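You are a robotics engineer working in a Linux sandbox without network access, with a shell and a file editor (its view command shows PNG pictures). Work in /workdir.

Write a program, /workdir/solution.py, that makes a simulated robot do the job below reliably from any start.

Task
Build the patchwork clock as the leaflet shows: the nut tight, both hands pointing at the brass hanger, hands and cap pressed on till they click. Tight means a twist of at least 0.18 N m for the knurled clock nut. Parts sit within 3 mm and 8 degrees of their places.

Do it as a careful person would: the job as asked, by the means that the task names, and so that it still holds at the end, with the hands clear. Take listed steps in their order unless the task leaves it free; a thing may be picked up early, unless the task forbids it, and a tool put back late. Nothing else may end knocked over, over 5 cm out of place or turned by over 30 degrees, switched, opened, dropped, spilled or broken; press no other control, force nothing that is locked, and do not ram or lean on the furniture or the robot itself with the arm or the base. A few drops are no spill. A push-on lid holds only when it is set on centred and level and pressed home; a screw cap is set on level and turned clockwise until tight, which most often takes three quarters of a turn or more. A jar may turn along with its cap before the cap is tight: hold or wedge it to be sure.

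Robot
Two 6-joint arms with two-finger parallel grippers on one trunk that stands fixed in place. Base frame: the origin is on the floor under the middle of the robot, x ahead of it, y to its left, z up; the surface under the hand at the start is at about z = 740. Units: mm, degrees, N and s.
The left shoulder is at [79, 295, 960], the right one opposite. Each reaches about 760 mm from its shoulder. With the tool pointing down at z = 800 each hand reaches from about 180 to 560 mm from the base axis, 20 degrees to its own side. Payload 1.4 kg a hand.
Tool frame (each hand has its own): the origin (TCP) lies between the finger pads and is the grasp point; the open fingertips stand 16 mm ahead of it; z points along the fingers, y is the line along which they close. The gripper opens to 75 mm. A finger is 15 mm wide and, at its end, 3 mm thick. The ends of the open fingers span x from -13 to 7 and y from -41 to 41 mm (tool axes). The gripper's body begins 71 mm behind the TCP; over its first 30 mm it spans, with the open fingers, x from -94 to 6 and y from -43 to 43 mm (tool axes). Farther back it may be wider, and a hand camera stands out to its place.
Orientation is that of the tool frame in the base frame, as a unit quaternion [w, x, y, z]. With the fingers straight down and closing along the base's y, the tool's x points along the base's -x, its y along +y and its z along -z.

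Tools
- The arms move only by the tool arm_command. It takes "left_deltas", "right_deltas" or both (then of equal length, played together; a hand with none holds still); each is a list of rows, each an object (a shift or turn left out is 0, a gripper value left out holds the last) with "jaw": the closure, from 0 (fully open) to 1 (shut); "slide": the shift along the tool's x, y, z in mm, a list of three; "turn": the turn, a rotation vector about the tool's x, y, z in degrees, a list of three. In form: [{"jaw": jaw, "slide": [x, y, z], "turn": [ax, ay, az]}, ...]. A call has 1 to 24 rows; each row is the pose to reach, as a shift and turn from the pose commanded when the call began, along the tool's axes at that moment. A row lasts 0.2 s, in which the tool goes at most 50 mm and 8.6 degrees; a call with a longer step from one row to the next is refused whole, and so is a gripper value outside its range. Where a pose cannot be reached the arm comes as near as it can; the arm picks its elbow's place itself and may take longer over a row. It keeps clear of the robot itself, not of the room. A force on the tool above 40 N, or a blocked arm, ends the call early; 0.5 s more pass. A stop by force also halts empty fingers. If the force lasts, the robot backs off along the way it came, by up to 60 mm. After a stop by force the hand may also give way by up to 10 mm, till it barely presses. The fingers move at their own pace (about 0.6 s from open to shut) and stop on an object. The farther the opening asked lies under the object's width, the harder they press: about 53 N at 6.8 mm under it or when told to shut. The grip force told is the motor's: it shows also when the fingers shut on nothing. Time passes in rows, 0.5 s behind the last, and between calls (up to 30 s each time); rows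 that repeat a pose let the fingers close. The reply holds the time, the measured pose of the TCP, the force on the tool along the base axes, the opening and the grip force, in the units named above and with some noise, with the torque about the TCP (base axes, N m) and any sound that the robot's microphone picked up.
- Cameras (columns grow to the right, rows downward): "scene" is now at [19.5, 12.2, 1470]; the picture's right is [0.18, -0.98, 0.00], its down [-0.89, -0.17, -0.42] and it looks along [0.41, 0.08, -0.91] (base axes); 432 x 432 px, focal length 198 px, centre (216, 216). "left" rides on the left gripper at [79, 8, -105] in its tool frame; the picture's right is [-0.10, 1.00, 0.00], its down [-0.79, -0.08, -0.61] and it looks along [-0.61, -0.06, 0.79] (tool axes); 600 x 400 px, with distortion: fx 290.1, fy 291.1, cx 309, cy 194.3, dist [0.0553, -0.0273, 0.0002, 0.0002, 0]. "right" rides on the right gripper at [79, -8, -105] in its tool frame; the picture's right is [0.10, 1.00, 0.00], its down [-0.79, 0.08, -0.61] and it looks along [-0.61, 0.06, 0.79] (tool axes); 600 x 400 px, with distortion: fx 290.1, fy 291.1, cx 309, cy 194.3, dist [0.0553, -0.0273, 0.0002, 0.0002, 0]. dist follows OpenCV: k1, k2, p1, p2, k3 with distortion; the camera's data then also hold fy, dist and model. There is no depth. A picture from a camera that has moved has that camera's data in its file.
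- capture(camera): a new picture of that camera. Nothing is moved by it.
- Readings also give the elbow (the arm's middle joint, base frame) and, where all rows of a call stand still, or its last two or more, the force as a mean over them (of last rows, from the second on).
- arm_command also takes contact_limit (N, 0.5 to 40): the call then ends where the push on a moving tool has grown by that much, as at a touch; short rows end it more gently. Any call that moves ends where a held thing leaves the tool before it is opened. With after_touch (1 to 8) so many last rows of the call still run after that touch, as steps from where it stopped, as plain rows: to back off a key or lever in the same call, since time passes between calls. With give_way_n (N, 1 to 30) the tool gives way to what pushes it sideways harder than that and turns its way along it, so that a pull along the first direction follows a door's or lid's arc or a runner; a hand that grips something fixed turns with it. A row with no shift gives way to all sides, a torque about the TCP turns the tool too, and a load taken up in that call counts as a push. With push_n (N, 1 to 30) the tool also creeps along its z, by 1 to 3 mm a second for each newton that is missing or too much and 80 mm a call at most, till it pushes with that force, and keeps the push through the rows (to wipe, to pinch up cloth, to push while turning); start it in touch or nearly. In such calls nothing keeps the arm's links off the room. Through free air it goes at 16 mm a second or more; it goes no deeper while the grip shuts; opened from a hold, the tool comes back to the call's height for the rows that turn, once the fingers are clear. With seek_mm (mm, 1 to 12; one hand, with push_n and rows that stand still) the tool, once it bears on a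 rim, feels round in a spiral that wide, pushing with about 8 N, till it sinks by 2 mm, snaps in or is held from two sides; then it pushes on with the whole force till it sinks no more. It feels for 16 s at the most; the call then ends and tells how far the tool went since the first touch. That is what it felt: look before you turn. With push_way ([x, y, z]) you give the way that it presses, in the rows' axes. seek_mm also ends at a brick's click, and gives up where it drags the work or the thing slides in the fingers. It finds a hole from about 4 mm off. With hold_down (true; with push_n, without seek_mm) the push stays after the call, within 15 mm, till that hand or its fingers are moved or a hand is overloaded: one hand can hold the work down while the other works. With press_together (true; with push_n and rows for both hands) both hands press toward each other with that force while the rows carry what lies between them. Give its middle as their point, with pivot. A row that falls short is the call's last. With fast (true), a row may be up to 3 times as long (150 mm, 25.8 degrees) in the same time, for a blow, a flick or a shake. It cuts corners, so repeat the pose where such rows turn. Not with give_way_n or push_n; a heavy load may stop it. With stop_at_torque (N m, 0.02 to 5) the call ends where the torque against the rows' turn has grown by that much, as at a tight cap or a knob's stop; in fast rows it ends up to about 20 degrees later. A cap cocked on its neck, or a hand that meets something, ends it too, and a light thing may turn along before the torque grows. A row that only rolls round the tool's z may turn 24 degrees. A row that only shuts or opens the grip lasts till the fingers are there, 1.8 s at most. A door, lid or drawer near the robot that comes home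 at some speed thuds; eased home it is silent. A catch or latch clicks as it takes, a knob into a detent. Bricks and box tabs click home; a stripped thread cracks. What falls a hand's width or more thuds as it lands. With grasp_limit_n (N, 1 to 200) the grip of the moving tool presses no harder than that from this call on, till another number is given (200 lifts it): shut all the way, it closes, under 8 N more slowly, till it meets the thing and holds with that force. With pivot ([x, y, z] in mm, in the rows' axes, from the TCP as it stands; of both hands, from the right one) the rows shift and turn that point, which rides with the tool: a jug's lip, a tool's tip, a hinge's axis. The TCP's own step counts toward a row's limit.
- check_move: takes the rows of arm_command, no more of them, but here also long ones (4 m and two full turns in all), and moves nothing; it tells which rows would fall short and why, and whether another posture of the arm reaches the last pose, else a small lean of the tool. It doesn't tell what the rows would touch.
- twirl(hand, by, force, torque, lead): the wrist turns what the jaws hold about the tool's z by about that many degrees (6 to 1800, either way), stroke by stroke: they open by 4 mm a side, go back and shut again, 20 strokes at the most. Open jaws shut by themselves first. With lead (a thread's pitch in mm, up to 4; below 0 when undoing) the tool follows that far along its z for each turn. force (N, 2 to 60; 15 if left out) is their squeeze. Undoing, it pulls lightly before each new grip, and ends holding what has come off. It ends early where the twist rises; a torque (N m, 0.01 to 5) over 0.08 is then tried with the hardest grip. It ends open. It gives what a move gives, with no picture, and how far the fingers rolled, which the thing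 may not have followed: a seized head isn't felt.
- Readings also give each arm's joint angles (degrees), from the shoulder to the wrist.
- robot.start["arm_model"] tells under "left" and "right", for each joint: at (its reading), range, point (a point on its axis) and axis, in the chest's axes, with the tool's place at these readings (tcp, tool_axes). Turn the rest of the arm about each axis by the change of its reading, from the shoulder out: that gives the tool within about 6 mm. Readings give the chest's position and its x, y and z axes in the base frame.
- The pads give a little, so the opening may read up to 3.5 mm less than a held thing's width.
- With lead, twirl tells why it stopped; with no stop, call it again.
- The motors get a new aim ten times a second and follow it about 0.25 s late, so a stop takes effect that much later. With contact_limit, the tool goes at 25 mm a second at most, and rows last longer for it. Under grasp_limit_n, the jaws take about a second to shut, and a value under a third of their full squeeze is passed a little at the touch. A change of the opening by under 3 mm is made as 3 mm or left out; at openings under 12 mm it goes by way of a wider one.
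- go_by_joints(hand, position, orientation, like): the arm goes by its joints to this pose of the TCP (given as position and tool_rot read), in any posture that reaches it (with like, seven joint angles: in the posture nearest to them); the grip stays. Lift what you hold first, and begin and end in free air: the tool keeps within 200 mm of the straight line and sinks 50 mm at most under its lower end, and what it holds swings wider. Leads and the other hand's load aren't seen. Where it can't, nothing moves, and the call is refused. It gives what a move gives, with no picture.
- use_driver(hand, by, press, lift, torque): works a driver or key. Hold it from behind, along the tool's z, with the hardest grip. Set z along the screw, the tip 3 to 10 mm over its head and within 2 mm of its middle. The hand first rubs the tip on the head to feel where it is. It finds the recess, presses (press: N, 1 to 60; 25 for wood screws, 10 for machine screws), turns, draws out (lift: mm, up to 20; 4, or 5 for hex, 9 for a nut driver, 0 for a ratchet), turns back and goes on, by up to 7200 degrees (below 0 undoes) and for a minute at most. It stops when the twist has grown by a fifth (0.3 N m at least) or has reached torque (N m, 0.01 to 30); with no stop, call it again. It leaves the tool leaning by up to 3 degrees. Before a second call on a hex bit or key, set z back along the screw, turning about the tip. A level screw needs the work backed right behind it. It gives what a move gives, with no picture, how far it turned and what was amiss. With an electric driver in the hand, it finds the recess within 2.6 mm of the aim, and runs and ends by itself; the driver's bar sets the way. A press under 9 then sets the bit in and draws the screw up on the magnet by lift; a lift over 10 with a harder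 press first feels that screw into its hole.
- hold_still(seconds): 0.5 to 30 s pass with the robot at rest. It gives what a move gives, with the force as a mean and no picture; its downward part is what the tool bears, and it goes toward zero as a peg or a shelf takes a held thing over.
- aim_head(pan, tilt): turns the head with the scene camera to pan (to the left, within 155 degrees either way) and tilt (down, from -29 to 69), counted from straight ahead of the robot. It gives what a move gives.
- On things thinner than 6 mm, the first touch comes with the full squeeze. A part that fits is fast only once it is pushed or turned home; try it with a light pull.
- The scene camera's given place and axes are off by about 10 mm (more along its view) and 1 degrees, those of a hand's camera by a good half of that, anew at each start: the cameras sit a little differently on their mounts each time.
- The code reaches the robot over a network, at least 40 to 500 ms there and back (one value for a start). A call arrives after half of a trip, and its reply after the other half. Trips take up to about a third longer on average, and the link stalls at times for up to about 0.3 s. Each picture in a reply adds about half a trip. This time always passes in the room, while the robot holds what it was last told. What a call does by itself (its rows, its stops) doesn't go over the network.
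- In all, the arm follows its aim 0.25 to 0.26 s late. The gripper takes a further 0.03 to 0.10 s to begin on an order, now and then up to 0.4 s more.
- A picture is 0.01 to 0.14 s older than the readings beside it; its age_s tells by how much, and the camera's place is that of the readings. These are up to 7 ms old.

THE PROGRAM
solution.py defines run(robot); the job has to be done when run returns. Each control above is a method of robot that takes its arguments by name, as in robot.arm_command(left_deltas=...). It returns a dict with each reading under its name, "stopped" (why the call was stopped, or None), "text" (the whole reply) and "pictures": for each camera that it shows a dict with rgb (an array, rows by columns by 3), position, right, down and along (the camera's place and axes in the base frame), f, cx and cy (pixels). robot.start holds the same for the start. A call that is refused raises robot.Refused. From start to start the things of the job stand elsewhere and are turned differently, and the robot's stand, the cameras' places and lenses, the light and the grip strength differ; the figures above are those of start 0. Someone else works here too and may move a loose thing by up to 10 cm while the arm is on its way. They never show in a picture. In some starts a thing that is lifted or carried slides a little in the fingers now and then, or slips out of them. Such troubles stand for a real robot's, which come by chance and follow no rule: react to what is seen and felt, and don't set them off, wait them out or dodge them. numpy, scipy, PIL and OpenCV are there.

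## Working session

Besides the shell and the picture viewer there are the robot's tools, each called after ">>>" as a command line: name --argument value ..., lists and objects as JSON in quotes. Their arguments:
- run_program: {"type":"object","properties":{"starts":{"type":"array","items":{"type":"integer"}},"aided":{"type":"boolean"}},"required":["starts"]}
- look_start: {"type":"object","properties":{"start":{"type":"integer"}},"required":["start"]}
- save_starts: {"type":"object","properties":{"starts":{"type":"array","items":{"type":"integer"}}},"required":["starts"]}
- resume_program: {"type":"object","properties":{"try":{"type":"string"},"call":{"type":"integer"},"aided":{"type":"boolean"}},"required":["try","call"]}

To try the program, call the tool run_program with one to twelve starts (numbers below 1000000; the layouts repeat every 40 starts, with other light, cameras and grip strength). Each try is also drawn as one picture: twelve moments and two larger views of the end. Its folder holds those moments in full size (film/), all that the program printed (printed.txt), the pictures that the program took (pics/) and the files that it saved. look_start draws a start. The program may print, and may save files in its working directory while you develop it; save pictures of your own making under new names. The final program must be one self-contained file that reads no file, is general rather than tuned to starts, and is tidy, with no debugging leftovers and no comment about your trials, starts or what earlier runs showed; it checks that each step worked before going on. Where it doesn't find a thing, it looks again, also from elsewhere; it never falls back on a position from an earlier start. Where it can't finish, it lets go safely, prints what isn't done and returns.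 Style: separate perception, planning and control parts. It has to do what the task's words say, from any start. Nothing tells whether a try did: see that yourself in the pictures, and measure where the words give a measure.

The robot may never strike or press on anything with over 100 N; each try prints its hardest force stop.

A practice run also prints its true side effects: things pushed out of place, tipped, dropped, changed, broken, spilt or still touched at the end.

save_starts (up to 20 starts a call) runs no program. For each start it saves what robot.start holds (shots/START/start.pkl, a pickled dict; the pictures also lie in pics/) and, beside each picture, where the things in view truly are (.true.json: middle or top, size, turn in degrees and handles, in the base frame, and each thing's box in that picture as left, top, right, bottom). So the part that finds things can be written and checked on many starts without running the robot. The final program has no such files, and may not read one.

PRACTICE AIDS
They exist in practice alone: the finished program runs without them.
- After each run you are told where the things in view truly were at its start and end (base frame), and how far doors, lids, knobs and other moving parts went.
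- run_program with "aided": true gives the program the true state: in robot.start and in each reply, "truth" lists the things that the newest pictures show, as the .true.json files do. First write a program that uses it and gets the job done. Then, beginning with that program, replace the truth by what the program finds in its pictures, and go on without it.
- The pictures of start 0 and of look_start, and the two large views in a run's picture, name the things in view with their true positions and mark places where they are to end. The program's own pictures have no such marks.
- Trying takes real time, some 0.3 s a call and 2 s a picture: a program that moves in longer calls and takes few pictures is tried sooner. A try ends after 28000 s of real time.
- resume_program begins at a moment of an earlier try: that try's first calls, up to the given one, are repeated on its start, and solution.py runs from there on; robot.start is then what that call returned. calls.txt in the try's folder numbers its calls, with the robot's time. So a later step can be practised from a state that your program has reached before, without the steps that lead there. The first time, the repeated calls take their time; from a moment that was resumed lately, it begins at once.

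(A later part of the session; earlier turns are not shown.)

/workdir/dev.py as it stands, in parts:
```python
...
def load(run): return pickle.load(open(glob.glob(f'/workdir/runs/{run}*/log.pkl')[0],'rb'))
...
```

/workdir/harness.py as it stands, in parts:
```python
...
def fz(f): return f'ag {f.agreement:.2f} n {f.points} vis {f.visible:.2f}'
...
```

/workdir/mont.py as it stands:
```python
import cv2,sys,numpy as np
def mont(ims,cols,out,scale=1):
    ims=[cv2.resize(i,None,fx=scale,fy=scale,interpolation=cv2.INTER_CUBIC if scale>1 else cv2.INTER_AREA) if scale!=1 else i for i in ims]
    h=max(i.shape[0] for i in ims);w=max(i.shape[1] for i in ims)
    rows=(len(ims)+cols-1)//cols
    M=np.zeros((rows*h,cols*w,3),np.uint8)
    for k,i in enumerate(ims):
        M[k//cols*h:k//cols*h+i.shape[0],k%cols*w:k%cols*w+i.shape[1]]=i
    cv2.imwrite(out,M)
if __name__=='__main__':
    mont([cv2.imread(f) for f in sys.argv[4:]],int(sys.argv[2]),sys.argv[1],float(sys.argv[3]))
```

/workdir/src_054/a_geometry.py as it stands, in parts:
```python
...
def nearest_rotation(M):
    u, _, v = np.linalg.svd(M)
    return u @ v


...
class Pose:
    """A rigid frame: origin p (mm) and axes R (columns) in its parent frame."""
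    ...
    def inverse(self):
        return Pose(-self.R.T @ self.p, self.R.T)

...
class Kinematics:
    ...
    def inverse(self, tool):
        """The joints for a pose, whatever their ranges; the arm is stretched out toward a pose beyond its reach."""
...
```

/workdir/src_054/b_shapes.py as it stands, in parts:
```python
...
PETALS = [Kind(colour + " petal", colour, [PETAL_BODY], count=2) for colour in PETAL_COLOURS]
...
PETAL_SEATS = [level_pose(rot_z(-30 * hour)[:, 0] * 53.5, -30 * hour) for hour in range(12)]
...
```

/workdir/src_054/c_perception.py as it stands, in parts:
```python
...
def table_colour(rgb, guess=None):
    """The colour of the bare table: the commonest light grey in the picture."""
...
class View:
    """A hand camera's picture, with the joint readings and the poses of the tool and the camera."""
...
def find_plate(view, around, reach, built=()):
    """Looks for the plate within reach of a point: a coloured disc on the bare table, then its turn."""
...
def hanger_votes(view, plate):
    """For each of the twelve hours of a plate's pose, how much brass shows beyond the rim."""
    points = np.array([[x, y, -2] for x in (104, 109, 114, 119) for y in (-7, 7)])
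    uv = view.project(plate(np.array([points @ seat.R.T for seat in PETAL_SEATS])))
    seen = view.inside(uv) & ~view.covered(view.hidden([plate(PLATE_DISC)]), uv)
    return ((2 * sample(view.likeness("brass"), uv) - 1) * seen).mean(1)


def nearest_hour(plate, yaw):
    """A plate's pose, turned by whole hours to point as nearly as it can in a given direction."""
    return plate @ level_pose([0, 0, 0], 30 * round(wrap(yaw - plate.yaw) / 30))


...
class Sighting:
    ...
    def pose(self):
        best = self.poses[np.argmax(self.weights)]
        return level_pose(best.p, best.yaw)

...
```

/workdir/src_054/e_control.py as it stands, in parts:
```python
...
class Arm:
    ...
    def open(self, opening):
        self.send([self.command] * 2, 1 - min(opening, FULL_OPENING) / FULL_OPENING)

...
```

```bash
cd /workdir && sed -n 1,260p src/c_perception.py
```

```text
# ======================================================================== perception

# colour: hue, hue tolerance, least saturation, least and greatest value, all relative to the bare table
COLOURS = {"red": (3, 9, 0.36, 0.10, 9), "yellow": (51, 12, 0.42, 0.25, 9), "green": (116, 32, 0.26, 0.05, 9),
           "blue": (221, 20, 0.20, 0.07, 9), "purple": (269, 22, 0.22, 0.06, 9), "pink": (338, 16, 0.13, 0.12, 9),
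           "brass": (35, 12, 0.55, 0.08, 1.2), "orange": (19, 10, 0.45, 0.08, 9), "wood": (39, 17, 0.14, 0.35, 9),
           "cream": (48, 28, 0.045, 0.80, 9)}


def ramp(x, middle, width):
    return np.clip((x - middle) / width + 0.5, 0, 1)


def sample(image, uv):
    uv = np.asarray(uv, np.float32)
    return cv2.remap(image, uv[..., 0], uv[..., 1], cv2.INTER_LINEAR, borderMode=cv2.BORDER_REPLICATE)


def fill_hulls(outlines, shape):
    out = np.zeros(shape, np.uint8)
    for uv in outlines:
        cv2.fillConvexPoly(out, cv2.convexHull(np.round(np.clip(uv, -3000, 3000) * 8).astype(np.int32)), 1, shift=3)
    return out


def table_colour(rgb, guess=None):
    """The colour of the bare table: the commonest light grey in the picture."""
    pixels = rgb[:260:4, ::4].reshape(-1, 3).astype(float) + 1
    white = np.ones(3) if guess is None else guess / guess.mean()
    for tolerance in ((0.22, 0.10, 0.05) if guess is None else (0.07,)):
        balanced = pixels / white
        grey = pixels[(np.ptp(balanced, axis=1) < tolerance * balanced.max(1)) & (balanced.min(1) > 75)]
        if len(grey) < 150:
            return np.full(3, 190.0) if guess is None else guess
        colour = np.median(grey, axis=0)
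        white = colour / colour.mean()
    return colour


class View:
    """A hand camera's picture, with the joint readings and the poses of the tool and the camera."""

    def __init__(self, picture, reading, tool, mount, opening, white):
        self.fx, self.fy = picture["f"], picture.get("fy", picture["f"])
        self.cx, self.cy = picture["cx"], picture["cy"]
        self.dist = np.array(picture.get("dist", np.zeros(5)), float)
        self.picture, self.raw = picture, picture["rgb"]
        self.size = np.array(self.raw.shape[1::-1])
        self.reading, self.opening = reading, opening
        level = table_colour(self.raw, white).mean() / white.mean()
        self.rgb = (self.raw / (white * level)).astype(np.float32)
        self.hsv = cv2.cvtColor(cv2.GaussianBlur(self.rgb, (0, 0), 0.6), cv2.COLOR_RGB2HSV)
        self.place(tool, mount)

    def place(self, tool, mount):
        self.tool, self.camera = tool, tool @ mount
        pixels = np.stack(np.meshgrid(*(np.arange(1.5, size, 4) for size in self.size)), -1)
        spots = [self.on_plane(pixels, min(height, self.camera.p[2])) for height in PLATFORM_HEIGHTS]
        beyond = np.min([np.maximum(s[:, 0] - PLATFORM_FRONT, abs(s[:, 1]) - PLATFORM_END) for s in spots], axis=0)
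        beyond = cv2.resize(beyond.reshape(len(pixels), -1), self.raw.shape[1::-1])
        dark = ((beyond < -10) | (beyond < 18) & (self.likeness("black") > 0.5)).astype(np.uint8)
        broad = cv2.distanceTransform(cv2.medianBlur(dark, 5), cv2.DIST_L2, 5) > 30         # unlike a clock hand
        patches = cv2.connectedComponents(broad.astype(np.uint8))[1]
        elsewhere = ~(broad & np.isin(patches, patches[beyond < -10]))
        self.platform = (beyond < -10) | (cv2.distanceTransform(elsewhere.astype(np.uint8), cv2.DIST_L2, 5) < 33)

    def local(self, points):
        return (np.asarray(points, float) - self.camera.p) @ self.camera.R

    def lens(self, X):
        """Pixels of points given in the camera's axes."""
        depth = np.maximum(X[..., 2], 5.0)
        x, y = X[..., 0] / depth, X[..., 1] / depth
        r2 = np.minimum(x * x + y * y, 2.2)
        k1, k2, p1, p2, k3 = self.dist
        gain = 1 + r2 * (k1 + r2 * (k2 + r2 * k3))
        return np.stack([self.fx * (x * gain + 2 * p1 * x * y + p2 * (r2 + 2 * x * x)) + self.cx,
                         self.fy * (y * gain + p1 * (r2 + 2 * y * y) + 2 * p2 * x * y) + self.cy], -1)

    def project(self, points):
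        return self.lens(self.local(points))

    def rays(self, uv):
        matrix = np.array([[self.fx, 0, self.cx], [0, self.fy, self.cy], [0, 0, 1]])
        flat = cv2.undistortPoints(np.asarray(uv, float).reshape(-1, 1, 2), matrix, self.dist).reshape(-1, 2)
        return np.c_[flat, np.ones(len(flat))] @ self.camera.R.T

    def on_plane(self, uv, height):
        """Where the rays of these pixels meet a level plane; far away for rays that miss it."""
        rays = self.rays(uv)
        return self.camera.p + rays * ((height - self.camera.p[2]) / np.minimum(rays[:, 2:], -0.02))

    def inside(self, uv, border=4):
        return np.all((uv > border) & (uv < self.size - 1 - border), axis=-1)

    def mask(self, solids, grow=0):
        """The pixels that convex solids, given in the room's frame, cover."""
        out = fill_hulls([self.project(solid) for solid in solids], self.raw.shape[:2])
        if grow:
            out = cv2.dilate(out, cv2.getStructuringElement(cv2.MORPH_ELLIPSE, (2 * grow + 1,) * 2))
        return out > 0

    def hidden(self, solids=(), grow=3):
        """The pixels behind the robot's platform, the gripper or the given solids."""
        return self.platform | self.mask([self.tool(s) for s in gripper_solids(self.opening)] + list(solids), grow)

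    def covered(self, mask, uv):
        ij = np.clip(np.round(uv).astype(int), 0, self.size - 1)
        return mask[ij[..., 1], ij[..., 0]]

    def likeness(self, colour):
        """For each pixel, from 0 to 1, how much it looks like this colour."""
        hue, saturation, value = np.moveaxis(self.hsv, 2, 0)
        if colour in ("black", "blacker than shade"):
            light = ramp(value, 0.48, 0.3) if colour == "black" else ramp(np.log(value + 0.02), -1.2, 2.0)
            return (1 - light) * (1 - ramp(saturation * value, 0.13, 0.08))
        if colour == "dark":
            around = cv2.blur(cv2.morphologyEx(value, cv2.MORPH_CLOSE, np.ones((35, 35))), (15, 15))
            return 1 - ramp(value / (around + 0.01), 0.62, 0.6)
        centre, tolerance, least, darkest, lightest = COLOURS[colour]
        like = ramp(tolerance - abs(wrap(hue - centre)), 0, 0.6 * tolerance) * ramp(saturation, least, 0.7 * least)
        like *= ramp(value, darkest, 0.1) * (1 - ramp(value, lightest, 0.2))
        if colour == "cream":
            like *= 1 - ramp(saturation, 0.25, 0.06)
        return like


def outline_samples(view, solid, pose, spacing):
    """Points along a convex solid's outline in the picture: in its own frame, as pixels, and outward normals."""
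    X = view.local(pose(solid))
    flat = X[:, :2] / np.maximum(X[:, 2:], 5.0) * view.fx
    corners = cv2.convexHull(flat.astype(np.float32), returnPoints=False, clockwise=False).ravel()
    ring = np.r_[corners, corners[0]]
    run = np.r_[0, np.cumsum(np.linalg.norm(np.diff(flat[ring], axis=0), axis=1))]
    at = np.linspace(0, run[-1], int(np.clip(run[-1] / spacing, 8, 250)), endpoint=False) + 0.3
    edge = np.clip(np.searchsorted(run, at) - 1, 0, len(corners) - 1)
    along = solid[ring[edge + 1]] - solid[ring[edge]]
    points = solid[ring[edge]] + along * ((at - run[edge]) / (np.diff(run)[edge] + 1e-9))[:, None]
    uv = view.project(pose(points))
    tangent = view.project(pose(points + 0.01 * along)) - uv
    tangent /= np.linalg.norm(tangent, axis=1, keepdims=True) + 1e-12
    return points, uv, np.c_[tangent[:, 1], -tangent[:, 0]]


def find_edges(view, likeness, uv, normals, reach):
    """How far along each normal the likeness ends (pixels), and whether it clearly does; with none, any edge will do."""
    step = 0.25
    offsets = np.arange(-reach - 2, reach + 2 + step, step)
    path = uv[:, None] + normals[:, None] * offsets[None, :, None]
    colour = sample(view.rgb, path)
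    slope = np.linalg.norm(colour[:, 11:-5] - colour[:, 5:-11], axis=2)
    if likeness is None:
        fall = worth = np.ones_like(slope)
    else:
        like = sample(likeness, path)
        fall = like[:, :-16] - like[:, 16:]
        worth = np.maximum(fall, 0) * (1.1 - like[:, 16:]) ** 2
    offsets = offsets[8:-8]
    best = (worth * slope * (1 - 0.3 * abs(offsets) / reach)).argmax(1)
    rows = np.arange(len(uv))
    peak = slope[rows, best]
    weight = np.maximum(slope - 0.6 * peak[:, None], 0) * (abs(offsets - offsets[best][:, None]) < 1.3)
    shift = (weight * offsets).sum(1) / (weight.sum(1) + 1e-9)
    return shift, (fall[rows, best] > 0.24) & (peak > 0.04) & (best > 0) & (best < len(offsets) - 1)


class Feature:
    """A convex solid whose outline shows against a different colour, unless the given pixels hide it."""

    def __init__(self, solid, likeness, hidden, spacing=2.5):
        self.solid, self.likeness, self.hidden, self.spacing = solid, likeness, hidden, spacing


class Fit:
    """A fitted pose, the share of the visible outline that agrees with it, and how firmly it is fixed."""

    def __init__(self, pose, agreement=0.0, points=0, visible=0.0, information=None):
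        self.pose, self.agreement, self.points, self.visible = pose, agreement, points, visible
        self.information = np.zeros((6, 6)) if information is None else information


def match_outlines(view, features_at, pose, reach):
    """Model points, the edge pixels found for them, their normals, and the counts in view and in all."""
    found, in_view, total = [], 0, 0
    for feature in features_at(pose):
        points, uv, normals = outline_samples(view, feature.solid, pose, feature.spacing)
        total += len(uv)
        keep = view.inside(uv) & ~view.covered(feature.hidden, uv)
        if not keep.any():
            continue
        points, uv, normals = points[keep], uv[keep], normals[keep]
        in_view += len(uv)
        shift, clear = find_edges(view, feature.likeness, uv, normals, reach)
        edges = uv + normals * shift[:, None]
        clear &= ~view.covered(feature.hidden, edges)
        found.append(np.c_[points, edges, normals][clear])
    found = np.vstack(found) if found else np.zeros((0, 7))
    return found[:, :3], found[:, 3:5], found[:, 5:], in_view, total


def fit_outlines(view, features_at, start, spread, reaches=(6, 3, 2), axes=np.eye(3)):
    """Refines a pose until the features' outlines lie on the picture's edges.

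    spread: how far it may lie from the start, as three shifts (mm) and three turns (degrees) along the axes.
    """
    pixel_noise = 0.7
    both = np.kron(np.eye(2), axes)
    stiffness = both @ np.diag(1 / np.square(spread)) @ both.T
    pose, fit = start, Fit(start)
    for reach in reaches:
        points, edges, normals, in_view, total = match_outlines(view, features_at, pose, reach)
        if len(points) < 6:
            return Fit(pose, visible=in_view / max(total, 1))

        def misfit(trial):
            return ((view.project(trial(points)) - edges) * normals).sum(1)

        for scale in (reach / 2, reach / 3, reach / 4):
            error = misfit(pose)
            J = np.column_stack([(misfit(pose.nudged(0.02 * axis)) - error) / 0.02 for axis in np.eye(6)])
            weight = 1 / (1 + (error / scale) ** 2) / pixel_noise ** 2
            information = J.T @ (J * weight[:, None])
            pull = J.T @ (weight * error) + stiffness @ start.step_to(pose)
            pose = pose.nudged(-np.linalg.solve(information + stiffness, pull))
        agreeing = int((abs(misfit(pose)) < 0.9).sum())
        fit = Fit(pose, agreeing / in_view, agreeing, in_view / total, information)
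    return fit


def part_features(view, kind, hidden):
    """A function that lists the outlines of a part at a given pose."""
    if kind is MEDALLION:
        foot, face = (cylinder(kind.radius, height, height, 36) for height in (0, kind.height))
        hole = Feature(cylinder(kind.hole, kind.height, kind.height, 16), view.likeness("dark"), hidden, 1.2)
        return lambda pose: [hole, Feature(face, None, hidden, 3.5),
                             Feature(foot, None, hidden | view.mask([pose(face)], 2), 3.5)]
    like = view.likeness("blacker than shade" if kind.is_hand else kind.colour)

    def features_at(pose):
        if len(kind.solids) == 1:
            return [Feature(kind.solids[0], like, hidden, 2.5 if kind.is_petal else 1.5)]
        hub, blade = kind.solids
        return [Feature(hub, like, hidden | view.mask([pose(blade)], 2), 1.2),
                Feature(blade, like, hidden | view.mask([pose(hub)], 2))]
    return features_at


def fit_part(view, kind, start, spread, behind=(), reaches=(6, 3, 2), axes=np.eye(3)):
    """Fits a part near a given pose; behind: solids that may hide some of it."""
    return fit_outlines(view, part_features(view, kind, view.hidden(behind, 2)), start, spread, reaches, axes)


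def apparent_shift(view, solid, pose, other):
    """How far apart (mm, across the line of sight) a solid's corners show in two poses."""
    pixels = np.sqrt(np.square(view.project(pose(solid)) - view.project(other(solid))).sum(1).mean())
    return float(pixels * view.local(pose.p)[2] / view.fx)


def shows_in_pose(view, kind, pose, behind):
```

```bash
cd /workdir && sed -n 296,392p src/c_perception.py; grep -n "def plan_shift" -A62 src/d_planning.py; cat hooks.py harness.py build.py main_all.py
```

```text
    return float(yaws[contrast.argmax()]) if contrast.max() > 0.25 else None


def fit_plate(view, start, spread, built=(), others=(), reaches=(6, 3, 2)):
    """Fits the plate by its rim, hanger, bare ribs and seated petals.

    built: the kinds and seats of the parts on it; others: solids in the room that may hide some of it.
    """
    petals = [(kind, seat) for kind, seat in built if kind.is_petal]
    petals.sort(key=lambda petal: np.linalg.norm(start(petal[1].p) - view.camera.p))
    middle = SHAFT + [solid for kind, seat in built if not kind.is_petal for solid in kind.at(seat)]
    like = {colour: view.likeness(colour) for colour in {"wood", "dark", "brass"} | {k.colour for k, _ in petals}}

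    def features_at(pose):
        hidden = view.hidden([pose(solid) for solid in middle] + list(others))
        features = []
        for kind, seat in petals:
            features.append(Feature(seat(PETAL_BODY), like[kind.colour], hidden, 5))
            hidden = hidden | view.mask([pose(seat(PETAL_BODY))], 2)
        return features + [Feature(rib, like["dark"], hidden) for rib in RIBS] + [
            Feature(PLATE_DISC, like["wood"], hidden | view.mask([pose(HANGER)], 3), 5),
            Feature(HANGER, like["brass"], hidden | view.mask([pose(PLATE_DISC)], 3), 4)]
    return fit_outlines(view, features_at, start, spread, reaches)


def refit_plate(view, level, built, others=()):
    """Fits a plate that may have been nudged since it was last seen in this level pose."""
    fits = []
    for shift in ([0, 0, 0], [12, 0, 0], [-12, 0, 0], [0, 12, 0], [0, -12, 0]):
        fits.append(fit_plate(view, level.shifted(shift), [5, 5, 4, 0.5, 0.5, 1.5], built, others, (24, 12, 6, 3, 2)))
        if fits[-1].agreement > 0.6:
            break
    return max(fits, key=lambda fit: fit.agreement)


def find_plate(view, around, reach, built=()):
    """Looks for the plate within reach of a point: a coloured disc on the bare table, then its turn."""
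    cell, hidden = 4.0, view.hidden()
    steps = np.arange(-reach - 120, reach + 121, cell)
    grid = np.stack(np.meshgrid(around[0] + steps, around[1] + steps, [FACE_HEIGHT], indexing="ij"), -1)[:, :, 0]

    def evidence(image, points):
        uv = view.project(points)
        seen = view.inside(uv) & ~view.covered(hidden, uv)
        return (2 * sample(image, uv.reshape(-1, uv.shape[-2], 2)).reshape(seen.shape) - 1) * seen

    radius = np.hypot(*np.meshgrid(*[np.arange(-120, 121, cell)] * 2))
    pattern = ((radius > 35) & (radius < 90)) - 1.3 * ((radius > 101) & (radius < 120))
    scores = cv2.matchTemplate(evidence(ramp(view.hsv[..., 1], 0.14, 0.08), grid).astype(np.float32),
                               pattern.astype(np.float32), cv2.TM_CCORR) / abs(pattern).sum()
    marks = [("brass", np.array([[x, y, -2] for x in (103, 110, 117) for y in (-7, 7)]))]
    for rib, seat in zip(RIBS, PETAL_SEATS):
        seated = [kind.colour for kind, place in built if place is seat]
        marks.append((seated[0], seat([[0, 0, 11], [15, 0, 11]])) if seated
                     else ("dark", seat([[-1, 0, 4], [9, 0, 4]])))
    like = {colour: cv2.GaussianBlur(view.likeness(colour), (0, 0), 1.5) for colour, _ in marks}
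    shifts = np.array([[x, y, 0] for x in range(-9, 10, 3) for y in range(-9, 10, 3)])
    turns = np.array([rot_z(yaw) for yaw in range(0, 360, 3)])
    best = None
    for _ in range(3):
        row, column = np.unravel_index(scores.argmax(), scores.shape)
        if scores[row, column] < 0.25:
            break
        scores[max(row - 15, 0):row + 15, max(column - 15, 0):column + 15] = -1
        middles = grid[row + 30, column + 30] + shifts
        votes = sum(evidence(like[colour], middles[:, None, None] + points @ turns.transpose(0, 2, 1)).sum(2)
                    for colour, points in marks)
        shift, turn = np.unravel_index(votes.argmax(), votes.shape)
        fit = fit_plate(view, Pose(middles[shift], turns[turn]), [20, 20, 20, 5, 5, 5], built, (), (8, 5, 3, 2))
        if fit.agreement > 0.55 and fit.visible > 0.3 and (best is None or fit.points > best.points):
            best = fit
    return best


def hanger_votes(view, plate):
    """For each of the twelve hours of a plate's pose, how much brass shows beyond the rim."""
    points = np.array([[x, y, -2] for x in (104, 109, 114, 119) for y in (-7, 7)])
    uv = view.project(plate(np.array([points @ seat.R.T for seat in PETAL_SEATS])))
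    seen = view.inside(uv) & ~view.covered(view.hidden([plate(PLATE_DISC)]), uv)
    return ((2 * sample(view.likeness("brass"), uv) - 1) * seen).mean(1)


def nearest_hour(plate, yaw):
    """A plate's pose, turned by whole hours to point as nearly as it can in a given direction."""
    return plate @ level_pose([0, 0, 0], 30 * round(wrap(yaw - plate.yaw) / 30))


def plate_in_views(views, expected, built):
    """The plate near its expected pose, turned as the hanger shows or else as expected; None if it is not there."""
    fits = [(view, fit) for view in views for fit in [find_plate(view, expected.p, 130, built)] if fit]
    if not fits:
        return None
    plate = nearest_hour(max(fits, key=lambda sighting: sighting[1].points)[1].pose, expected.yaw)
    votes = sum(hanger_votes(view, nearest_hour(fit.pose, plate.yaw)) for view, fit in fits) + 0.5 * np.eye(12)[0]
    return plate @ Pose(R=PETAL_SEATS[votes.argmax()].R)


435:def plan_shift(scene, arms):
436-    """A better place for a plate that is hard to reach or crowds a part, and the parts to clear away first."""
437-    now = scene.level_plate
438-    parts = [(part, np.vstack(part.kind.at(part.pose))[:, :2]) for part in scene.loose if part.on_table]
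439-    hanger = now.R[:2, 0] * 108
440-
441-    def crowded(place, gap):
442-        return [part for part, points in parts
443-                if np.linalg.norm(points - place, axis=1).min() < PLATE_RADIUS + gap
444-                or np.linalg.norm(points - place - hanger, axis=1).min() < 12 + gap]
445-
446-    stuck, petals_left = crowded(now.p[:2], 2), scene.unfinished()[0].is_petal
447-
448-    def cost(place, gap=12):
449-        stretch = min(flat_distance(place, arm.kin.base) for arm in arms) - PRESS_REACH
450-        remoteness = max(place[0] - 470, 320 - place[0], abs(place[1]) - 250, 0 if petals_left else stretch, 0)
451-        crowding = sum(60 + 3 * max(PLATE_RADIUS - flat_distance(place, part.pose.p), 0) if part in stuck else 25
452-                       for part in crowded(place, gap))
453-        return remoteness + crowding + 0.15 * flat_distance(place, now.p)
454-
455-    if cost(now.p[:2], 2) < 22:
456-        return None, []
457-    best = min((now.p[:2] + [x, y] for x in range(-120, 81, 5) for y in range(-160, 161, 10) if np.hypot(x, y) >= 20),
458-               key=cost)
459-    if cost(best) > cost(now.p[:2], 2) - 15:
460-        return None, []
461-    return np.r_[best, FACE_HEIGHT], [part for part in crowded(best, 12) if part not in stuck]
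462-
463-
464-def plan_slide(scene, arms, place):
465-    """The stance from which the plate can be slid to a place, held by its shaft or by the medallion on it."""
466-    span, tips = (2 * SHAFT_STEPS[-1][0], 18.0) if scene.free_seats(MEDALLION) else (2 * MEDALLION.radius, 15.0)
467-    heights, options = Heights([solid for kind, seat in scene.built if kind.is_hand
468-                                for solid in kind.at(scene.level_plate @ seat)], 2), []
469-    for arm, lean, pose in itertools.product(arms, range(-20, 41, 10), turns_of(NUT, scene.level_plate, 30)):
470-        grip = Grip(((0, 0), 90, span), lean, tips)
471-        pair = [Stance(scene, arm, NUT, at, grip) for at in (pose, Pose(place, pose.R))]
472-        if pair[0].is_clear(heights, grip.opening):
473-            options.append((pair[0].cost + pair[1].cost, pair[0]))
474-    cost, start = min(options, key=lambda option: option[0])
475-    return start if cost < np.inf else None
476-
477-
478-def plan_pull(scene, arms, part):
479-    """An arm, its pose with the shut fingertips on a part that is too far out to grip, and the shift to draw that in.
480-
481-    Rolled onto its side, the hand can lean out farther than it does to grip. The tips hook over the far edge if they can.
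482-    """
483-    kind, place, options = part.kind, part.pose.p, []
484-    cloud, maps = gripper_cloud(0), [Heights(scene.solids([part]), margin) for margin in (4, 14)]
485-    arms = [arm for arm in arms if part.on_table and flat_distance(place, arm.kin.base) > 560]
486-    for arm, lean, roll, swing in itertools.product(arms, (45, 50, 55, 60), range(-110, 111, 10), range(-40, 41, 20)):
487-        out = rot_z(bearing(place - arm.kin.base) + swing)
488-        R, shift = out @ rot_y(-lean) @ rot_z(roll) @ TOOL_DOWN, -70 * out[:, 0]
489-        if flat_distance(place + shift, scene.plate.p) < PLATE_RADIUS + kind.radius + 5:
490-            continue
491-        for beyond in ((kind.solids[0] @ part.pose.R.T @ out[:, 0]).max() + 5, 3):
492-            tool = Pose(place + beyond * out[:, 0] + UP * kind.height - R @ FINGERTIP, R)
493-            q = arm.kin.inverse(tool)
494-            if min(arm.kin.margin(q), arm.kin.margin(arm.kin.inverse(tool.raised(16)))) > 4:
495-                swept, body = np.vstack([tool(cloud) + share * shift for share in (0, 0.5, 1)]), tool(BODY_CLOUD)
496-                clear, roomy = (heights.clearance(swept) > 4 for heights in maps)
497-                repeats = sum(np.linalg.norm(tool.step_to(other)) < 30 for other in scene.pulls)
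def hooks():
    def rel(b): return b.scene.plate.inverse() @ b.hold.where
    def on_seat(b):
        r = rel(b)
        if b.hold.kind.is_petal: r = min(PETAL_SEATS, key=lambda s: np.linalg.norm(s.p - r.p)).inverse() @ r
        return pz(r)
    def true_rel(b):
        T = getattr(SPY, 'truth', None) or []
        P = [t for t in T if 'plate' in t['name']]
        if not P: return ''
        y = P[0]['yaw'] + 90; P = level_pose([*(np.array(P[0]['centre'][:2]) - 15 * rot_z(y)[:2, 0]), 764], y)
        t = min(T, key=lambda t: np.linalg.norm(np.array(t['centre']) - b.hold.where.p) + 99 * (b.hold.kind.name.split()[0] not in t['name']))
        r = P.inverse() @ level_pose(np.array(t['centre']) - UP * t['size'][2] / 2, t['yaw'] + 90)
        if b.hold.kind.is_hand: r = r @ Pose([-(b.hold.kind.radius - 9) / 2, 0, 0])
        if b.hold.kind.is_petal: r = min(PETAL_SEATS, key=lambda s: np.linalg.norm(s.p - r.p)).inverse() @ r
        return f'TRUE {r.p.round(1)} {r.yaw:.0f} tilt {t["tilt"]}'
    wrap_('Builder', 'take_stock', None, lambda r, c, b: (log('offsets', [a.kin.offsets for a in b.arms], 'plate', b.scene.plate.p, b.scene.plate.yaw), [log(' part', p.kind.name, p.pose.p, round(p.pose.yaw)) for p in b.scene.loose]))
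    wrap_(None, 'plan_carry', lambda *a, **k: (checkpoint(B, 'plan ' + (a[2][0].kind.name if a[2] else '-')), time.process_time())[1],
          lambda r, c, *a, **k: log('PLAN', r and (r.part.kind.name, r.start.arm.side, 'lean', r.start.grip.lean, 'exact', r.start.grip.exact, 'cramp %.0f' % r.start.cramp, 'from', r.part.pose.p, 'to', r.end.pose.p, 'seat' if r.seat else 'RELAY', 'q', r.start.q.round(), r.end.q.round()), '%.1fs' % (time.process_time() - c)))
    wrap_('Builder', 'sight_part', lambda b, arm, part: part.pose, lambda r, c, b, arm, part: log(' sight', c.step_to(r)))
    wrap_('Hold', 'measure', None, lambda r, c, h, v, *a, **k: log('  hold', pz(h.tool_for(Pose()).inverse().inverse() @ h.grip.tool.inverse()), 'ag %.2f' % h.agreement, 'w', h.arm.opening))
    wrap_('Builder', 'sight_plate', lambda b, *a, **k: b.scene.plate, lambda r, c, b, *a, **k: log('  plate', c.step_to(b.scene.plate), *((on_seat(b), true_rel(b)) if b.hold and not b.hold.kind.is_petal else ())))
    wrap_('Builder', 'observe', None, lambda r, c, b, *a, **k: log(' on seat', on_seat(b), true_rel(b)))
    wrap_('Arm', 'can_reach', None, lambda r, c, *a, **k: log('  can_reach', r))
    wrap_('Arm', 'step', lambda a, t, w: a.reading.copy(), lambda r, c, a, t, w: log('   step', *[f'J{j+1}{"+" if w[j] > 0 else "-"} want {t[j]:.2f} got {a.reading[j] - c[j]:.2f} (bias {a.bias[j]:.2f} lag {a.step_lag[j]:.2f})' for j in np.flatnonzero(w)], 'others %.2f' % abs((a.reading - c)[w == 0]).max()))
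    wrap_('Arm', 'poise', lambda *a: SPY.n, lambda r, c, a, p, place, *x: log('  poised in', SPY.n - c, a.misses(p, place)[[0, 3]], 'gap %.1f' % (a.tool(p)[2] - place[2])))
    wrap_('Search', 'next_stroke', None, lambda r, c, s, o, h, *a: log(' STROKE from', o, 'to', s.end[:2], 'handy', h[:2]))
    wrap_('Arm', 'drag', lambda a, *x: a.reading.copy(), lambda r, c, a, p, sh, f: log('   drag pull %.1f' % f, 'moved', a.reading - c))
    wrap_('Arm', 'line', None, lambda r, c, a, goal, *x, **k: log('   line miss', goal.step_to(a.tool), 'F', a.force))
    wrap_('Arm', 'sink', None, lambda r, c, a, p, h, *x, **k: log('  sink left %.2f' % (a.tool(p)[2] - h), B.hold and on_seat(B)))
    wrap_('Arm', 'squeeze', None, lambda r, c, a, f: log(' squeeze', a.opening))
    wrap_('Builder', 'travel', None, lambda r, c, b, a, goal, *x, **k: log('  travel miss', a.side, goal.step_to(a.tool)))
    for n in ('pick', 'set_down', 'fit_petal', 'thread_on', 'release', 'fit_on_shaft', 'free_hands', 'search', 'inspect', 'review_plate', 'sweep', 'slide_plate', 'pull_in', 'uncover', 'look_around', 'set_hand', 'tighten', 'press_on'):
        wrap_('Builder', n, lambda b, *a, n=n, **k: (log(n.upper()), n.startswith('fit') and checkpoint(b, n)), None)
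    wrap_(None, 'find_strays', None, lambda r, c, v, k, *a: log(' STRAYS', k.name, [(p.p, round(p.tilt), round(p.yaw)) for p in r]))
    wrap_('Builder', 'carry')
    wrap_(None, 'plan_pull', None, lambda r, c, s, a, p: log('PULL', p.kind.name, p.pose.p, r and (r[0].side, r[0].kin.inverse(r[1]).round(), r[2].round())))
    wrap_('Arm', 'wipe', lambda a, p, *x: a.tool(p), lambda r, c, a, p, *x: log('WIPED from', c, 'to', a.tool(p), 'F', a.force))
    wrap_('Builder', 'feel_for', lambda b, s, p, m, d, n: log('FEEL', b.hold.kind.name, 'mouth z %.1f depth %.1f' % (m[2], d)), lambda r, c, b, s, p, m, *x: log('FELT', r, b.scene.plate.inverse()(b.hold.where(p)) - m, true_rel(b)))
    wrap_('Arm', 'wiggle', lambda a, p, f: a.tool(p), lambda r, c, a, p, f: log('   wiggle moved', B.scene.plate.R.T @ (a.tool(p) - c), 'F', a.force))
    wrap_('Arm', 'get_in_step', None, lambda r, c, a: log('   in step', a.side))
    wrap_('Builder', 'lower', None, lambda r, c, b, **k: log('LOWERED', on_seat(b), true_rel(b)))
    wrap_('Hold', 'correct_height', None, lambda r, c, h, e: log('  corrected %.2f' % e))
    wrap_('Arm', 'press', None, lambda r, c, a, p, f, *x, **k: log('PRESS', f[2], 'F', a.force, 'at', B.scene.plate.inverse()(a.tool(p)), 'lead %.0f' % (a.kin.forward(a.command).p - a.kin.forward(a.reading).p)[2], 'w', a.opening))
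    wrap_('Builder', 'tighten', lambda b: checkpoint(b, 'tighten'))
    wrap_('Builder', 'press_on', lambda b, k: checkpoint(b, 'press_on ' + k.name))
    wrap_('Builder', 'snug_up', None, lambda r, c, b, a, m: log('SNUG', r, '%.2f' % a.twist_felt))
    wrap_('Builder', 'calibrate', None, lambda r, c, b, v: log('CALIBRATE', r))
    wrap_('Arm', 'twist', None, lambda r, c, a, p, ang, push=0, **k: push and log('TWIST', ang, push, 'J6 defl %.2f' % (a.command - a.slack)[5], 'T', a.torque, 'F', a.force, 'w', a.opening, 'at', B.scene.plate.inverse()(a.tool(p))))
    wrap_('Builder', 'grip_on_shaft', None, lambda r, c, b, st, f: log('GRIP', b.scene.plate.inverse()(st.arm.tool(r)), 'yaw %.1f' % b.scene.plate.yaw, tr('plate', 'd clock nut')))
    wrap_('Builder', 'shows_seated', None, lambda r, c, b, s, kind, *a, **k: log(' SEATED', kind.name, r, len(s), b.scene.skews.get(kind, '')))
    wrap_(None, 'fit_part', None, lambda r, c, v, kind, start, *a, **k: log('    fit', kind.name, fz(r), (start.inverse() @ r.pose).p, to_rotvec(start.R.T @ r.pose.R)))
    wrap_(None, 'fit_plate', None, lambda r, c, *a, **k: log('    fit plate', fz(r)) if B.scene.loose or B.scene.built else None)
HOOKS.append(hooks)
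_run = run
def run(robot):
    global SPY, B, STATE
    _, STATE_N, STATE = min(STATES, key=lambda s: abs(s[0] - robot.start.get('clock', 0))) if STATES and robot.start.get('clock', 1) > 0.5 else (0, 0, None)
    SPY = Spy(robot, STATE_N); install(); t = time.process_time()
    try:
        if STATE:
            B = load_state(zlib.decompress(base64.b64decode(STATE)), SPY)
            log('RESUMED', robot.start.get('clock'))
        else:
            B = Builder(SPY)
        main(B)
    except Exception:
        log(traceback.format_exc()); print(traceback.format_exc()[-200:])
    try: checkpoint(B, 'end')
    except Exception as e: print('no checkpoint', e)
    print('calls', SPY.n, 'clock', SPY.clock, 'cpu %.0f' % (time.process_time() - t))
def tr(*names): return [(t['centre'], t['yaw'], t['tilt']) for n in names for t in getattr(SPY, 'truth', []) if n in t['name']]


# ======================================================================== DEV HARNESS
import pickle, io, base64, time, functools, traceback, re, os, zlib
np.set_printoptions(precision=2, suppress=True, linewidth=220)
LOGF = None
def log(*a):
    global LOGF
    if LOGF is None: LOGF = open('log.txt', 'w')
    print(f'[{SPY.n} {SPY.clock:.0f}s]', *a, file=LOGF); LOGF.flush()
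class Spy:
    def __init__(s, robot, n=0):
        s.truth = []; s.limit = globals().get('LIMIT', 1300)
        s.robot, s.start, s.Refused, s.n, s.pics, s.clock = robot, robot.start, robot.Refused, n, 0, 0
        s.f = open('replies.pkl', 'wb'); s.keep(('start', {}, robot.start)); s.last = robot.start
    def keep(s, item):
        name, kw, r = item
        r = dict(r); r['pictures'] = {c: {**p, 'rgb': cv2.imencode('.png', p['rgb'], [cv2.IMWRITE_PNG_COMPRESSION, 1])[1]} for c, p in r.get('pictures', {}).items()}
        pickle.dump((s.n, name, kw, r), s.f); s.f.flush()
    def __getattr__(s, name):
        f = getattr(s.robot, name)
        def call(**kw):
            if s.n > s.limit: raise RuntimeError('call limit')
            try: r = f(**kw)
            except s.Refused as e:
                log('REFUSED', name, e); raise
            s.n += 1; s.clock = r.get('clock', s.clock); s.keep((name, kw, r)); s.last = r
            if r.get('truth'): s.truth = r['truth']
            extra = [l for l in r['text'].splitlines() if not re.match(r'^(clock|left_|right_|chest|head pan|stops so far|pictures?\b|\w+ joints allow)', l.strip()) and l.strip()]
            if name != 'capture' and (extra or r['stopped']): log('  TEXT', name, r['stopped'], ' | '.join(extra)[:400])
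            return r
        return call
def _shared():
    d = {}
    for i, k in enumerate(KINDS):
        d['K%d' % i] = k
        for j, g in enumerate(GRIPS[k]): d['G%d_%d' % (i, j)] = g
        for j, g in enumerate(PINCHES[k]): d['P%d_%d' % (i, j)] = g
    for i, s in enumerate(PETAL_SEATS): d['S%d' % i] = s
    for k, s in globals().get('SEATS', {}).items():
        for j, t in enumerate(s):
            if not k.is_petal: d['T%s%d' % (k.name, j)] = t
    return d
def dump_state(b):
    ids = {id(v): k for k, v in _shared().items() if k[0] not in 'GP'}; ids[id(SPY)] = 'robot'
    for k, v in globals().items():
        if isinstance(v, type) and v.__module__ == Pose.__module__: ids[id(v)] = 'C' + k
    class P(pickle.Pickler):
        def persistent_id(s, o): return ids.get(id(o))
    f = io.BytesIO(); P(f, 2).dump(b); return f.getvalue()
def load_state(data, robot=None):
    d = _shared(); d['robot'] = robot
    class U(pickle.Unpickler):
        def persistent_load(s, k): return globals()[k[1:]] if k[0] == 'C' else d.get(k, GRIPS[PETALS[0]][0])
    b = U(io.BytesIO(data)).load()
    for k, v in vars(Scene()).items(): vars(b.scene).setdefault(k, v)
    vars(b).setdefault('in_doubt', False)
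    if b.scene.spread.shape[1] == 2: b.scene.spread = np.c_[b.scene.spread[2:], np.full(len(b.scene.spread[2:]), 740.)]
    for a in b.arms: vars(a.kin).setdefault('foot', Pose())
    return b
def checkpoint(b, tag=''):
    open('state_%d.pkl' % SPY.n, 'wb').write(dump_state(b)); log('CHECKPOINT', SPY.n, tag)
def wrap_(owner, name, before=None, after=None):
    g = globals(); f = g.get(name) if owner is None else getattr(g.get(owner), name, None)
    if f is None: return
    @functools.wraps(f)
    def w(*a, **k):
        c = before(*a, **k) if before else None
        try: r = f(*a, **k)
        except Trouble as e:
            if not getattr(e, 'told', 0): e.told = 1; log('TROUBLE in', name, e)
            raise
        if after: after(r, c, *a, **k)
        return r
    if owner is None: g[name] = w
    else: setattr(g[owner], name, w)
def pz(p): return f'{p.p} rv{to_rotvec(p.R)}'
def fz(f): return f'ag {f.agreement:.2f} n {f.points} vis {f.visible:.2f}'
def install():
    for line in HOOKS: line()
HOOKS = []
#!/usr/bin/env python
"""build.py [main.py] [run:call ...]  ->  solution.py with the dev harness; 'final' -> the clean file"""
import sys,glob,base64,zlib,re
src=''.join(open(f).read() for f in sorted(glob.glob('/workdir/src/*.py')))
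if sys.argv[1:]==['final']:
    open('/workdir/solution.py','w').write(src);sys.exit()
main=[a for a in sys.argv[1:] if a.endswith('.py')] or ['main_all.py'];states=[]
for a in sys.argv[1:]:
    if ':' in a:
        run,n=a.split(':');d='/workdir/runs/'+run
        clock=int(re.search(r'\[%s (\d+)s\] CHECKPOINT'%n,open(d+'/log.txt').read())[1])
        states.append((clock,int(n),base64.b64encode(zlib.compress(open(f'{d}/state_{n}.pkl','rb').read())).decode()))
open('/workdir/solution.py','w').write(src+open('/workdir/harness.py').read()+'STATES=%r\n'%states+open('/workdir/hooks.py').read()+open(main[0]).read())
LIMIT = 1700
def main(b):
    try:
        if not STATE: b.take_stock()
        b.build()
    except Trouble as e: print('stopping:', e)
    b.withdraw()
    print(b.report()[:60], b.scene.skews and {k.name[:4]: round(v, 1) for k, v in b.scene.skews.items()})
    if b.scene.plate is not None:
        b.look_around(b.scene.level_plate.p, 2)
        b.withdraw()
```

```bash
cd /workdir && cat tstock.py | head -50; grep -n "class Arm" -A75 src/e_control.py | head -150; grep -n "def look" -A14 src/e_control.py; grep -n "level_plate" -B1 -A4 src/d_planning.py | head -40
```

```text
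from dev import *
from multiprocessing import Pool
import time
def one(f):
    st,caps,(pp,py),parts,T=pickle.load(open(f,'rb'));b=load_state(st);sc=b.scene=Scene();sc.plate=level_pose(pp,py)
    views=[view_of(b.arms[list(r['pictures'])[0]=='right'],r) for n,r in caps[-29:]]
    t=time.process_time();sc.tape=find_tape(views);sc.spread=sc.plate(cylinder(PLATE_RADIUS,0,0,12));t=time.process_time()-t
    asked=[];b.look_around=lambda p,*a:(asked.append(p[:2].round().tolist()),[])[1]
    b.list_parts(views,KINDS)
    wrong=[(p.kind.name,p.pose.p[:2].round().tolist()) for p in sc.loose if not any(k==p.kind.name and flat_distance(q,p.pose.p)<6 for k,q in parts)]
    lost=[(k,q[:2].round().tolist()) for k,q in parts if not any(k==p.kind.name and flat_distance(q,p.pose.p)<6 for p in sc.loose)]
    pulls=[]
    for p in sc.loose:
        if not pick_stances(sc,b.arms,p):
            r=plan_pull(sc,b.arms,p);pulls.append((p.kind.name,p.pose.p[:2].round().tolist(),r and (r[0].side,r[0].kin.inverse(r[1]).round().tolist(),r[2].round().tolist())))
    return f[10:-4],'tape',sc.tape and (sc.tape.p[:2].round().tolist(),round(sc.tape.yaw,1),round(t,1)),len(sc.loose),'asked',asked,'new',wrong,'lost',lost,'spots',len(sc.free_spots(Part(PETALS[0],Pose()))),'safe',[round(sc.safe_y(a.kin)) for a in b.arms],pulls
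if __name__=='__main__':
    for r in Pool(2).imap(one,sorted(glob.glob('tmp/stock_*.pkl'))): print(*r)
18:class Arm:
19-    """One arm, driven joint by joint so that friction and springiness can be made up for."""
20-
21-    FRICTION = np.array([0.4, 0.33, 0.33, 0.65, 0.7, 0.62])     # degrees by which an unloaded joint trails its command
22-    LINK_MASSES = np.array([1.0, 1.0, 1.2])                     # kg: upper arm, forearm and hand
23-    STIFFNESS = np.array([80.0, 80, 80, 10, 10, 10])            # N m per radian
24-    LEAST_STEP = np.array([0.55, 0.7, 0.8, 0.65, 0.6, 0.6])     # the least by which each is sure to break loose
25-    YIELD = 0.2                                                 # mm for each N that the readings sink beyond the fingers
26-    PLAY = 0.12                                                 # degrees lost between a motor and its link
27-    BASE, SHOULDER, PITCH = TRIMMERS = [0, 1, 3]                # the joints that make the fine moves
28-
29-    def __init__(self, robot, side):
30-        self.robot, self.side, self.kin = robot, side, Kinematics(side)
31-        self.sounds = ""
32-        self.note(robot.start)
33-        picture = robot.start["pictures"][side]
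34-        axes = nearest_rotation(np.column_stack([picture["right"], picture["down"], picture["along"]]))
35-        self.mount = self.kin.as_read(self.reading).inverse() @ Pose(picture["position"], axes)
36-        self.white = table_colour(picture["rgb"])
37-        self.command = self.reading.copy()
38-        self.in_step = False                                    # whether self.command is known to be the robot's
39-        self.way = np.zeros(6)                                  # the way each joint was last driven
40-        self.bias = np.zeros(6)                                 # command less reading where a joint is slack
41-        self.lag = np.zeros(6)                                  # how much more than its friction it trails in a move
42-        self.step_lag = np.full(6, -0.05)                       # and in a short step
43-
44-    def note(self, reply):
45-        """Takes the readings of a reply; the joint angles are refined by the finer reading of the tool's pose."""
46-        side, kin = self.side, self.kin
47-        q = kin.joints_from_reading(reply[side + "_joint angles"])
48-        error = kin.as_read(q).step_to(Pose(reply[side + "_position"], from_quaternion(reply[side + "_tool_rot"])))
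49-        weight = np.repeat([10.0, 20.0], 3)
50-        rows = np.vstack([kin.jacobian(q) * weight[:, None], 25 * np.eye(6)])
51-        self.reading = q + np.linalg.lstsq(rows, np.r_[error * weight, np.zeros(6)], rcond=None)[0]
52-        self.opening = float(np.clip(reply[side + "_grip_width"], 0, FULL_OPENING))
53-        self.force = np.array(reply.get(side + "_mean force", reply[side + "_wrist_force"]))
54-        self.torque = np.array(reply[side + "_ft_torque"])
55-        self.sounds += reply.get("text", "")
56-
57-    @property
58-    def q(self):
59-        return self.reading + self.kin.offsets
60-
61-    @property
62-    def tool(self):
63-        return self.kin.forward(self.q)
64-
65-    @property
66-    def slack(self):
67-        """The command under which no joint pushes either way."""
68-        return self.reading + self.bias
69-
70-    @property
71-    def twist_felt(self):
72-        """The clockwise twist (N m) beyond the last joint's friction: the lesser of two ways to reckon it."""
73-        spring = np.radians(self.command - self.slack)[5] * self.STIFFNESS[5]
74-        return min(spring, self.torque[2]) - np.radians(self.FRICTION[5]) * self.STIFFNESS[5]
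75-
76-    def friction(self, q=None):
77-        """Degrees by which each joint trails its command; the shoulder and the elbow the more, the more they bear."""
78-        tool, points, axes = self.kin.chain(self.q if q is None else q)
79-        middles = (points[[1, 2, 4]] + [points[2], points[3], tool.p]) / 2
80-        moments = [self.LINK_MASSES[j - 1:] @ np.cross(axes[j], middles[j - 1:] - points[j])[:, 2] for j in (1, 2)]
81-        return self.FRICTION + np.r_[0, 0.0012 * np.abs(moments), 0, 0, 0]
82-
83-    def look(self):
84-        reply = self.robot.capture(camera=self.side)
85-        self.sounds += reply["text"]
86-        return View(reply["pictures"][self.side], self.reading, self.tool, self.mount, self.opening, self.white)
87-
88-    @staticmethod
89-    def row(change):
90-        return {"slide": change.p.tolist(), "turn": to_rotvec(change.R).tolist()}
91-
92-    def rows_through(self, commands):
93-        """The commands, with as many between them as keep each row within the robot's limits."""
83:    def look(self):
84-        reply = self.robot.capture(camera=self.side)
85-        self.sounds += reply["text"]
86-        return View(reply["pictures"][self.side], self.reading, self.tool, self.mount, self.opening, self.white)
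87-
88-    @staticmethod
89-    def row(change):
90-        return {"slide": change.p.tolist(), "turn": to_rotvec(change.R).tolist()}
91-
92-    def rows_through(self, commands):
93-        """The commands, with as many between them as keep each row within the robot's limits."""
94-        kin, rows = self.kin, [self.command]
95-        for command in np.clip(commands, kin.low - [0, 0, 6, 1, 1, 1], kin.high + 1):
96-            for count in itertools.count(int((abs(command - rows[-1]) / [8, 8, 8, 6, 6, 8]).max()) + 1):
97-                between = np.linspace(rows[-1], command, count + 1)
64-    @property
65:    def level_plate(self):
66-        return level_pose([*self.plate.p[:2], FACE_HEIGHT], self.plate.yaw)
67-
68-    @property
69-    def safe_x(self):
--
80-        on_it = [] if bare else RIBS + [solid for kind, seat in self.built for solid in kind.at(seat)]
81:        return [self.level_plate(solid) for solid in [PLATE_DISC, HANGER, *SHAFT, *on_it]]
82-
83-    def solids(self, without=(), bare=False):
84-        return self.plate_solids(bare) + [s for p in self.loose if p not in without for s in p.kind.at(p.pose)]
85-
--
113-        for seat in self.free_seats(kind):
114:            shift, turn = np.linalg.norm((self.level_plate @ seat).step_to(pose).reshape(2, 3), axis=1)
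115-            if len(self.neighbours(seat)) == 2 and shift < 12 and turn < 30 and self.lift_outs.count(seat) < 4:
116-                return seat
117-        return None
118-
--
133-        """The solids of the known things that have this kind's colour."""
134:        placed = [(k, self.level_plate @ seat) for k, seat in self.built] + [(p.kind, p.pose) for p in self.loose]
135:        fixed = [self.level_plate(solid) for solid in (HANGER, *SHAFT)] + self.decoys(kind)
136-        return fixed + [solid for k, pose in placed if k.colour == kind.colour for solid in k.at(pose)]
137-
138-    def free_spots(self, part, reserved=()):
139-        """Places between the things seen on the table that leave room around this part and the reserved places."""
--
310-    grips = [grip for grip in GRIPS[kind] if grip.exact]
311:    pose = scene.level_plate @ seat
312-    for cant in (0, 3, 6, 9) if kind.is_petal else (0,):
313-        poses = [pose @ Pose([0, 0, 29 * np.sin(np.radians(cant))], rot_y(-cant))] if cant else turns_of(kind, pose)
314-        found = stances(scene, arms, kind, poses, grips, heights, grips[0].span + 3)
315-        if found:
--
436-    """A better place for a plate that is hard to reach or crowds a part, and the parts to clear away first."""
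437:    now = scene.level_plate
438-    parts = [(part, np.vstack(part.kind.at(part.pose))[:, :2]) for part in scene.loose if part.on_table]
439-    hanger = now.R[:2, 0] * 108
```

```bash
cd /workdir && cat > t39.py <<'EOF'
from dev import *
def clean_view(run,n,white=None,opening=75):
    f=glob.glob(f'/workdir/runs/{run}/pics/{n:03d}_*.json')[0];p=json.load(open(f));side='left' if 'left' in f else 'right'
    p['rgb']=np.ascontiguousarray(cv2.imread(f[:-4]+'png')[...,::-1])
    cam=Pose(p['position'],nearest_rotation(np.column_stack([p['right'],p['down'],p['along']])))
    s=1 if side=='left' else -1
    mount=Pose([79,8*s,-105],nearest_rotation(np.column_stack([[-.1*s,1,0],[-.79,-.08*s,-.61],[-.61,-.06*s,.79]])))
    return View(p,np.zeros(6),cam@mount.inverse(),mount,opening,table_colour(p['rgb']) if white is None else white)
if __name__=='__main__':
    built=[(PETALS[i%6],PETAL_SEATS[i]) for i in range(12)]
    print([k.name for k in PETALS],[round(s.yaw) for s in PETAL_SEATS])
    for n in (649,651,653,668,671,674,676,679,681,683,685):
        v=clean_view('054_start39',n)
        f=find_plate(v,np.array([404,117,764]),130,built)
        if f is None: print(n,None);continue
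        pl=nearest_hour(f.pose,170)
        print(n,f.pose.p,round(f.pose.yaw),round(f.pose.tilt,1),fz(f),hanger_votes(v,pl))
EOF
python t39.py
```

```text
['red petal', 'yellow petal', 'green petal', 'blue petal', 'purple petal', 'pink petal'] [0, -30, -60, -90, -120, -150, -180, 150, 120, 90, 60, 30]
649 [459.62  36.04 758.53] -82 1.8 ag 0.83 n 158 vis 0.39 [-0.88 -1.   -1.   -1.   -1.   -0.75 -0.5  -0.62 -0.17 -1.   -1.   -1.  ]
651 [461.38  39.05 761.58] 98 2.3 ag 0.73 n 246 vis 0.38 [ 0.    0.   -0.25 -1.   -1.   -0.25 -1.   -1.   -0.22 -1.   -1.   -0.25]
653 [457.29  33.72 768.54] 99 2.8 ag 0.73 n 207 vis 0.41 [-1.    0.   -0.12 -1.   -1.   -1.   -1.   -1.   -1.   -1.   -1.   -1.  ]
668 [400.32 111.22 761.26] -100 2.2 ag 0.76 n 281 vis 0.41 [ 0.    0.    0.   -1.   -1.   -0.5  -1.   -1.   -1.   -0.35 -1.    0.26]
671 [406.16 101.22 769.54] -100 2.4 ag 0.76 n 156 vis 0.41 [-1.   -1.   -1.   -1.   -1.   -1.   -0.75 -0.75 -0.75 -0.86 -1.   -0.43]
674 [389.46 113.09 759.37] -100 2.9 ag 0.70 n 259 vis 0.42 [-1.   -1.   -0.62  0.    0.    0.   -1.   -1.   -0.5   0.57 -1.   -0.4 ]
676 [402.59 112.74 761.04] -100 2.3 ag 0.76 n 315 vis 0.37 [ 0.    0.    0.   -0.62 -1.   -1.   -0.5  -1.   -1.   -0.5  -1.   -0.06]
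679 [403.41 123.13 761.72] -99 1.8 ag 0.77 n 274 vis 0.39 [-1.   -1.   -0.5  -1.   -1.   -1.   -1.   -1.   -0.75  0.    0.    0.  ]
681 [400.44 110.11 761.77] -100 2.4 ag 0.77 n 282 vis 0.41 [ 0.    0.    0.   -1.   -1.   -0.5  -1.   -1.   -1.   -0.42 -1.    0.13]
683 [406.05 101.25 770.02] -100 2.4 ag 0.78 n 158 vis 0.41 [-1.   -1.   -1.   -1.   -1.   -1.   -0.75 -0.75 -0.75 -0.84 -1.   -0.42]
685 [400.93 111.41 761.58] -100 2.4 ag 0.76 n 318 vis 0.37 [ 0.    0.    0.   -0.75 -1.   -1.   -0.75 -1.   -1.   -0.5  -1.   -0.08]
```

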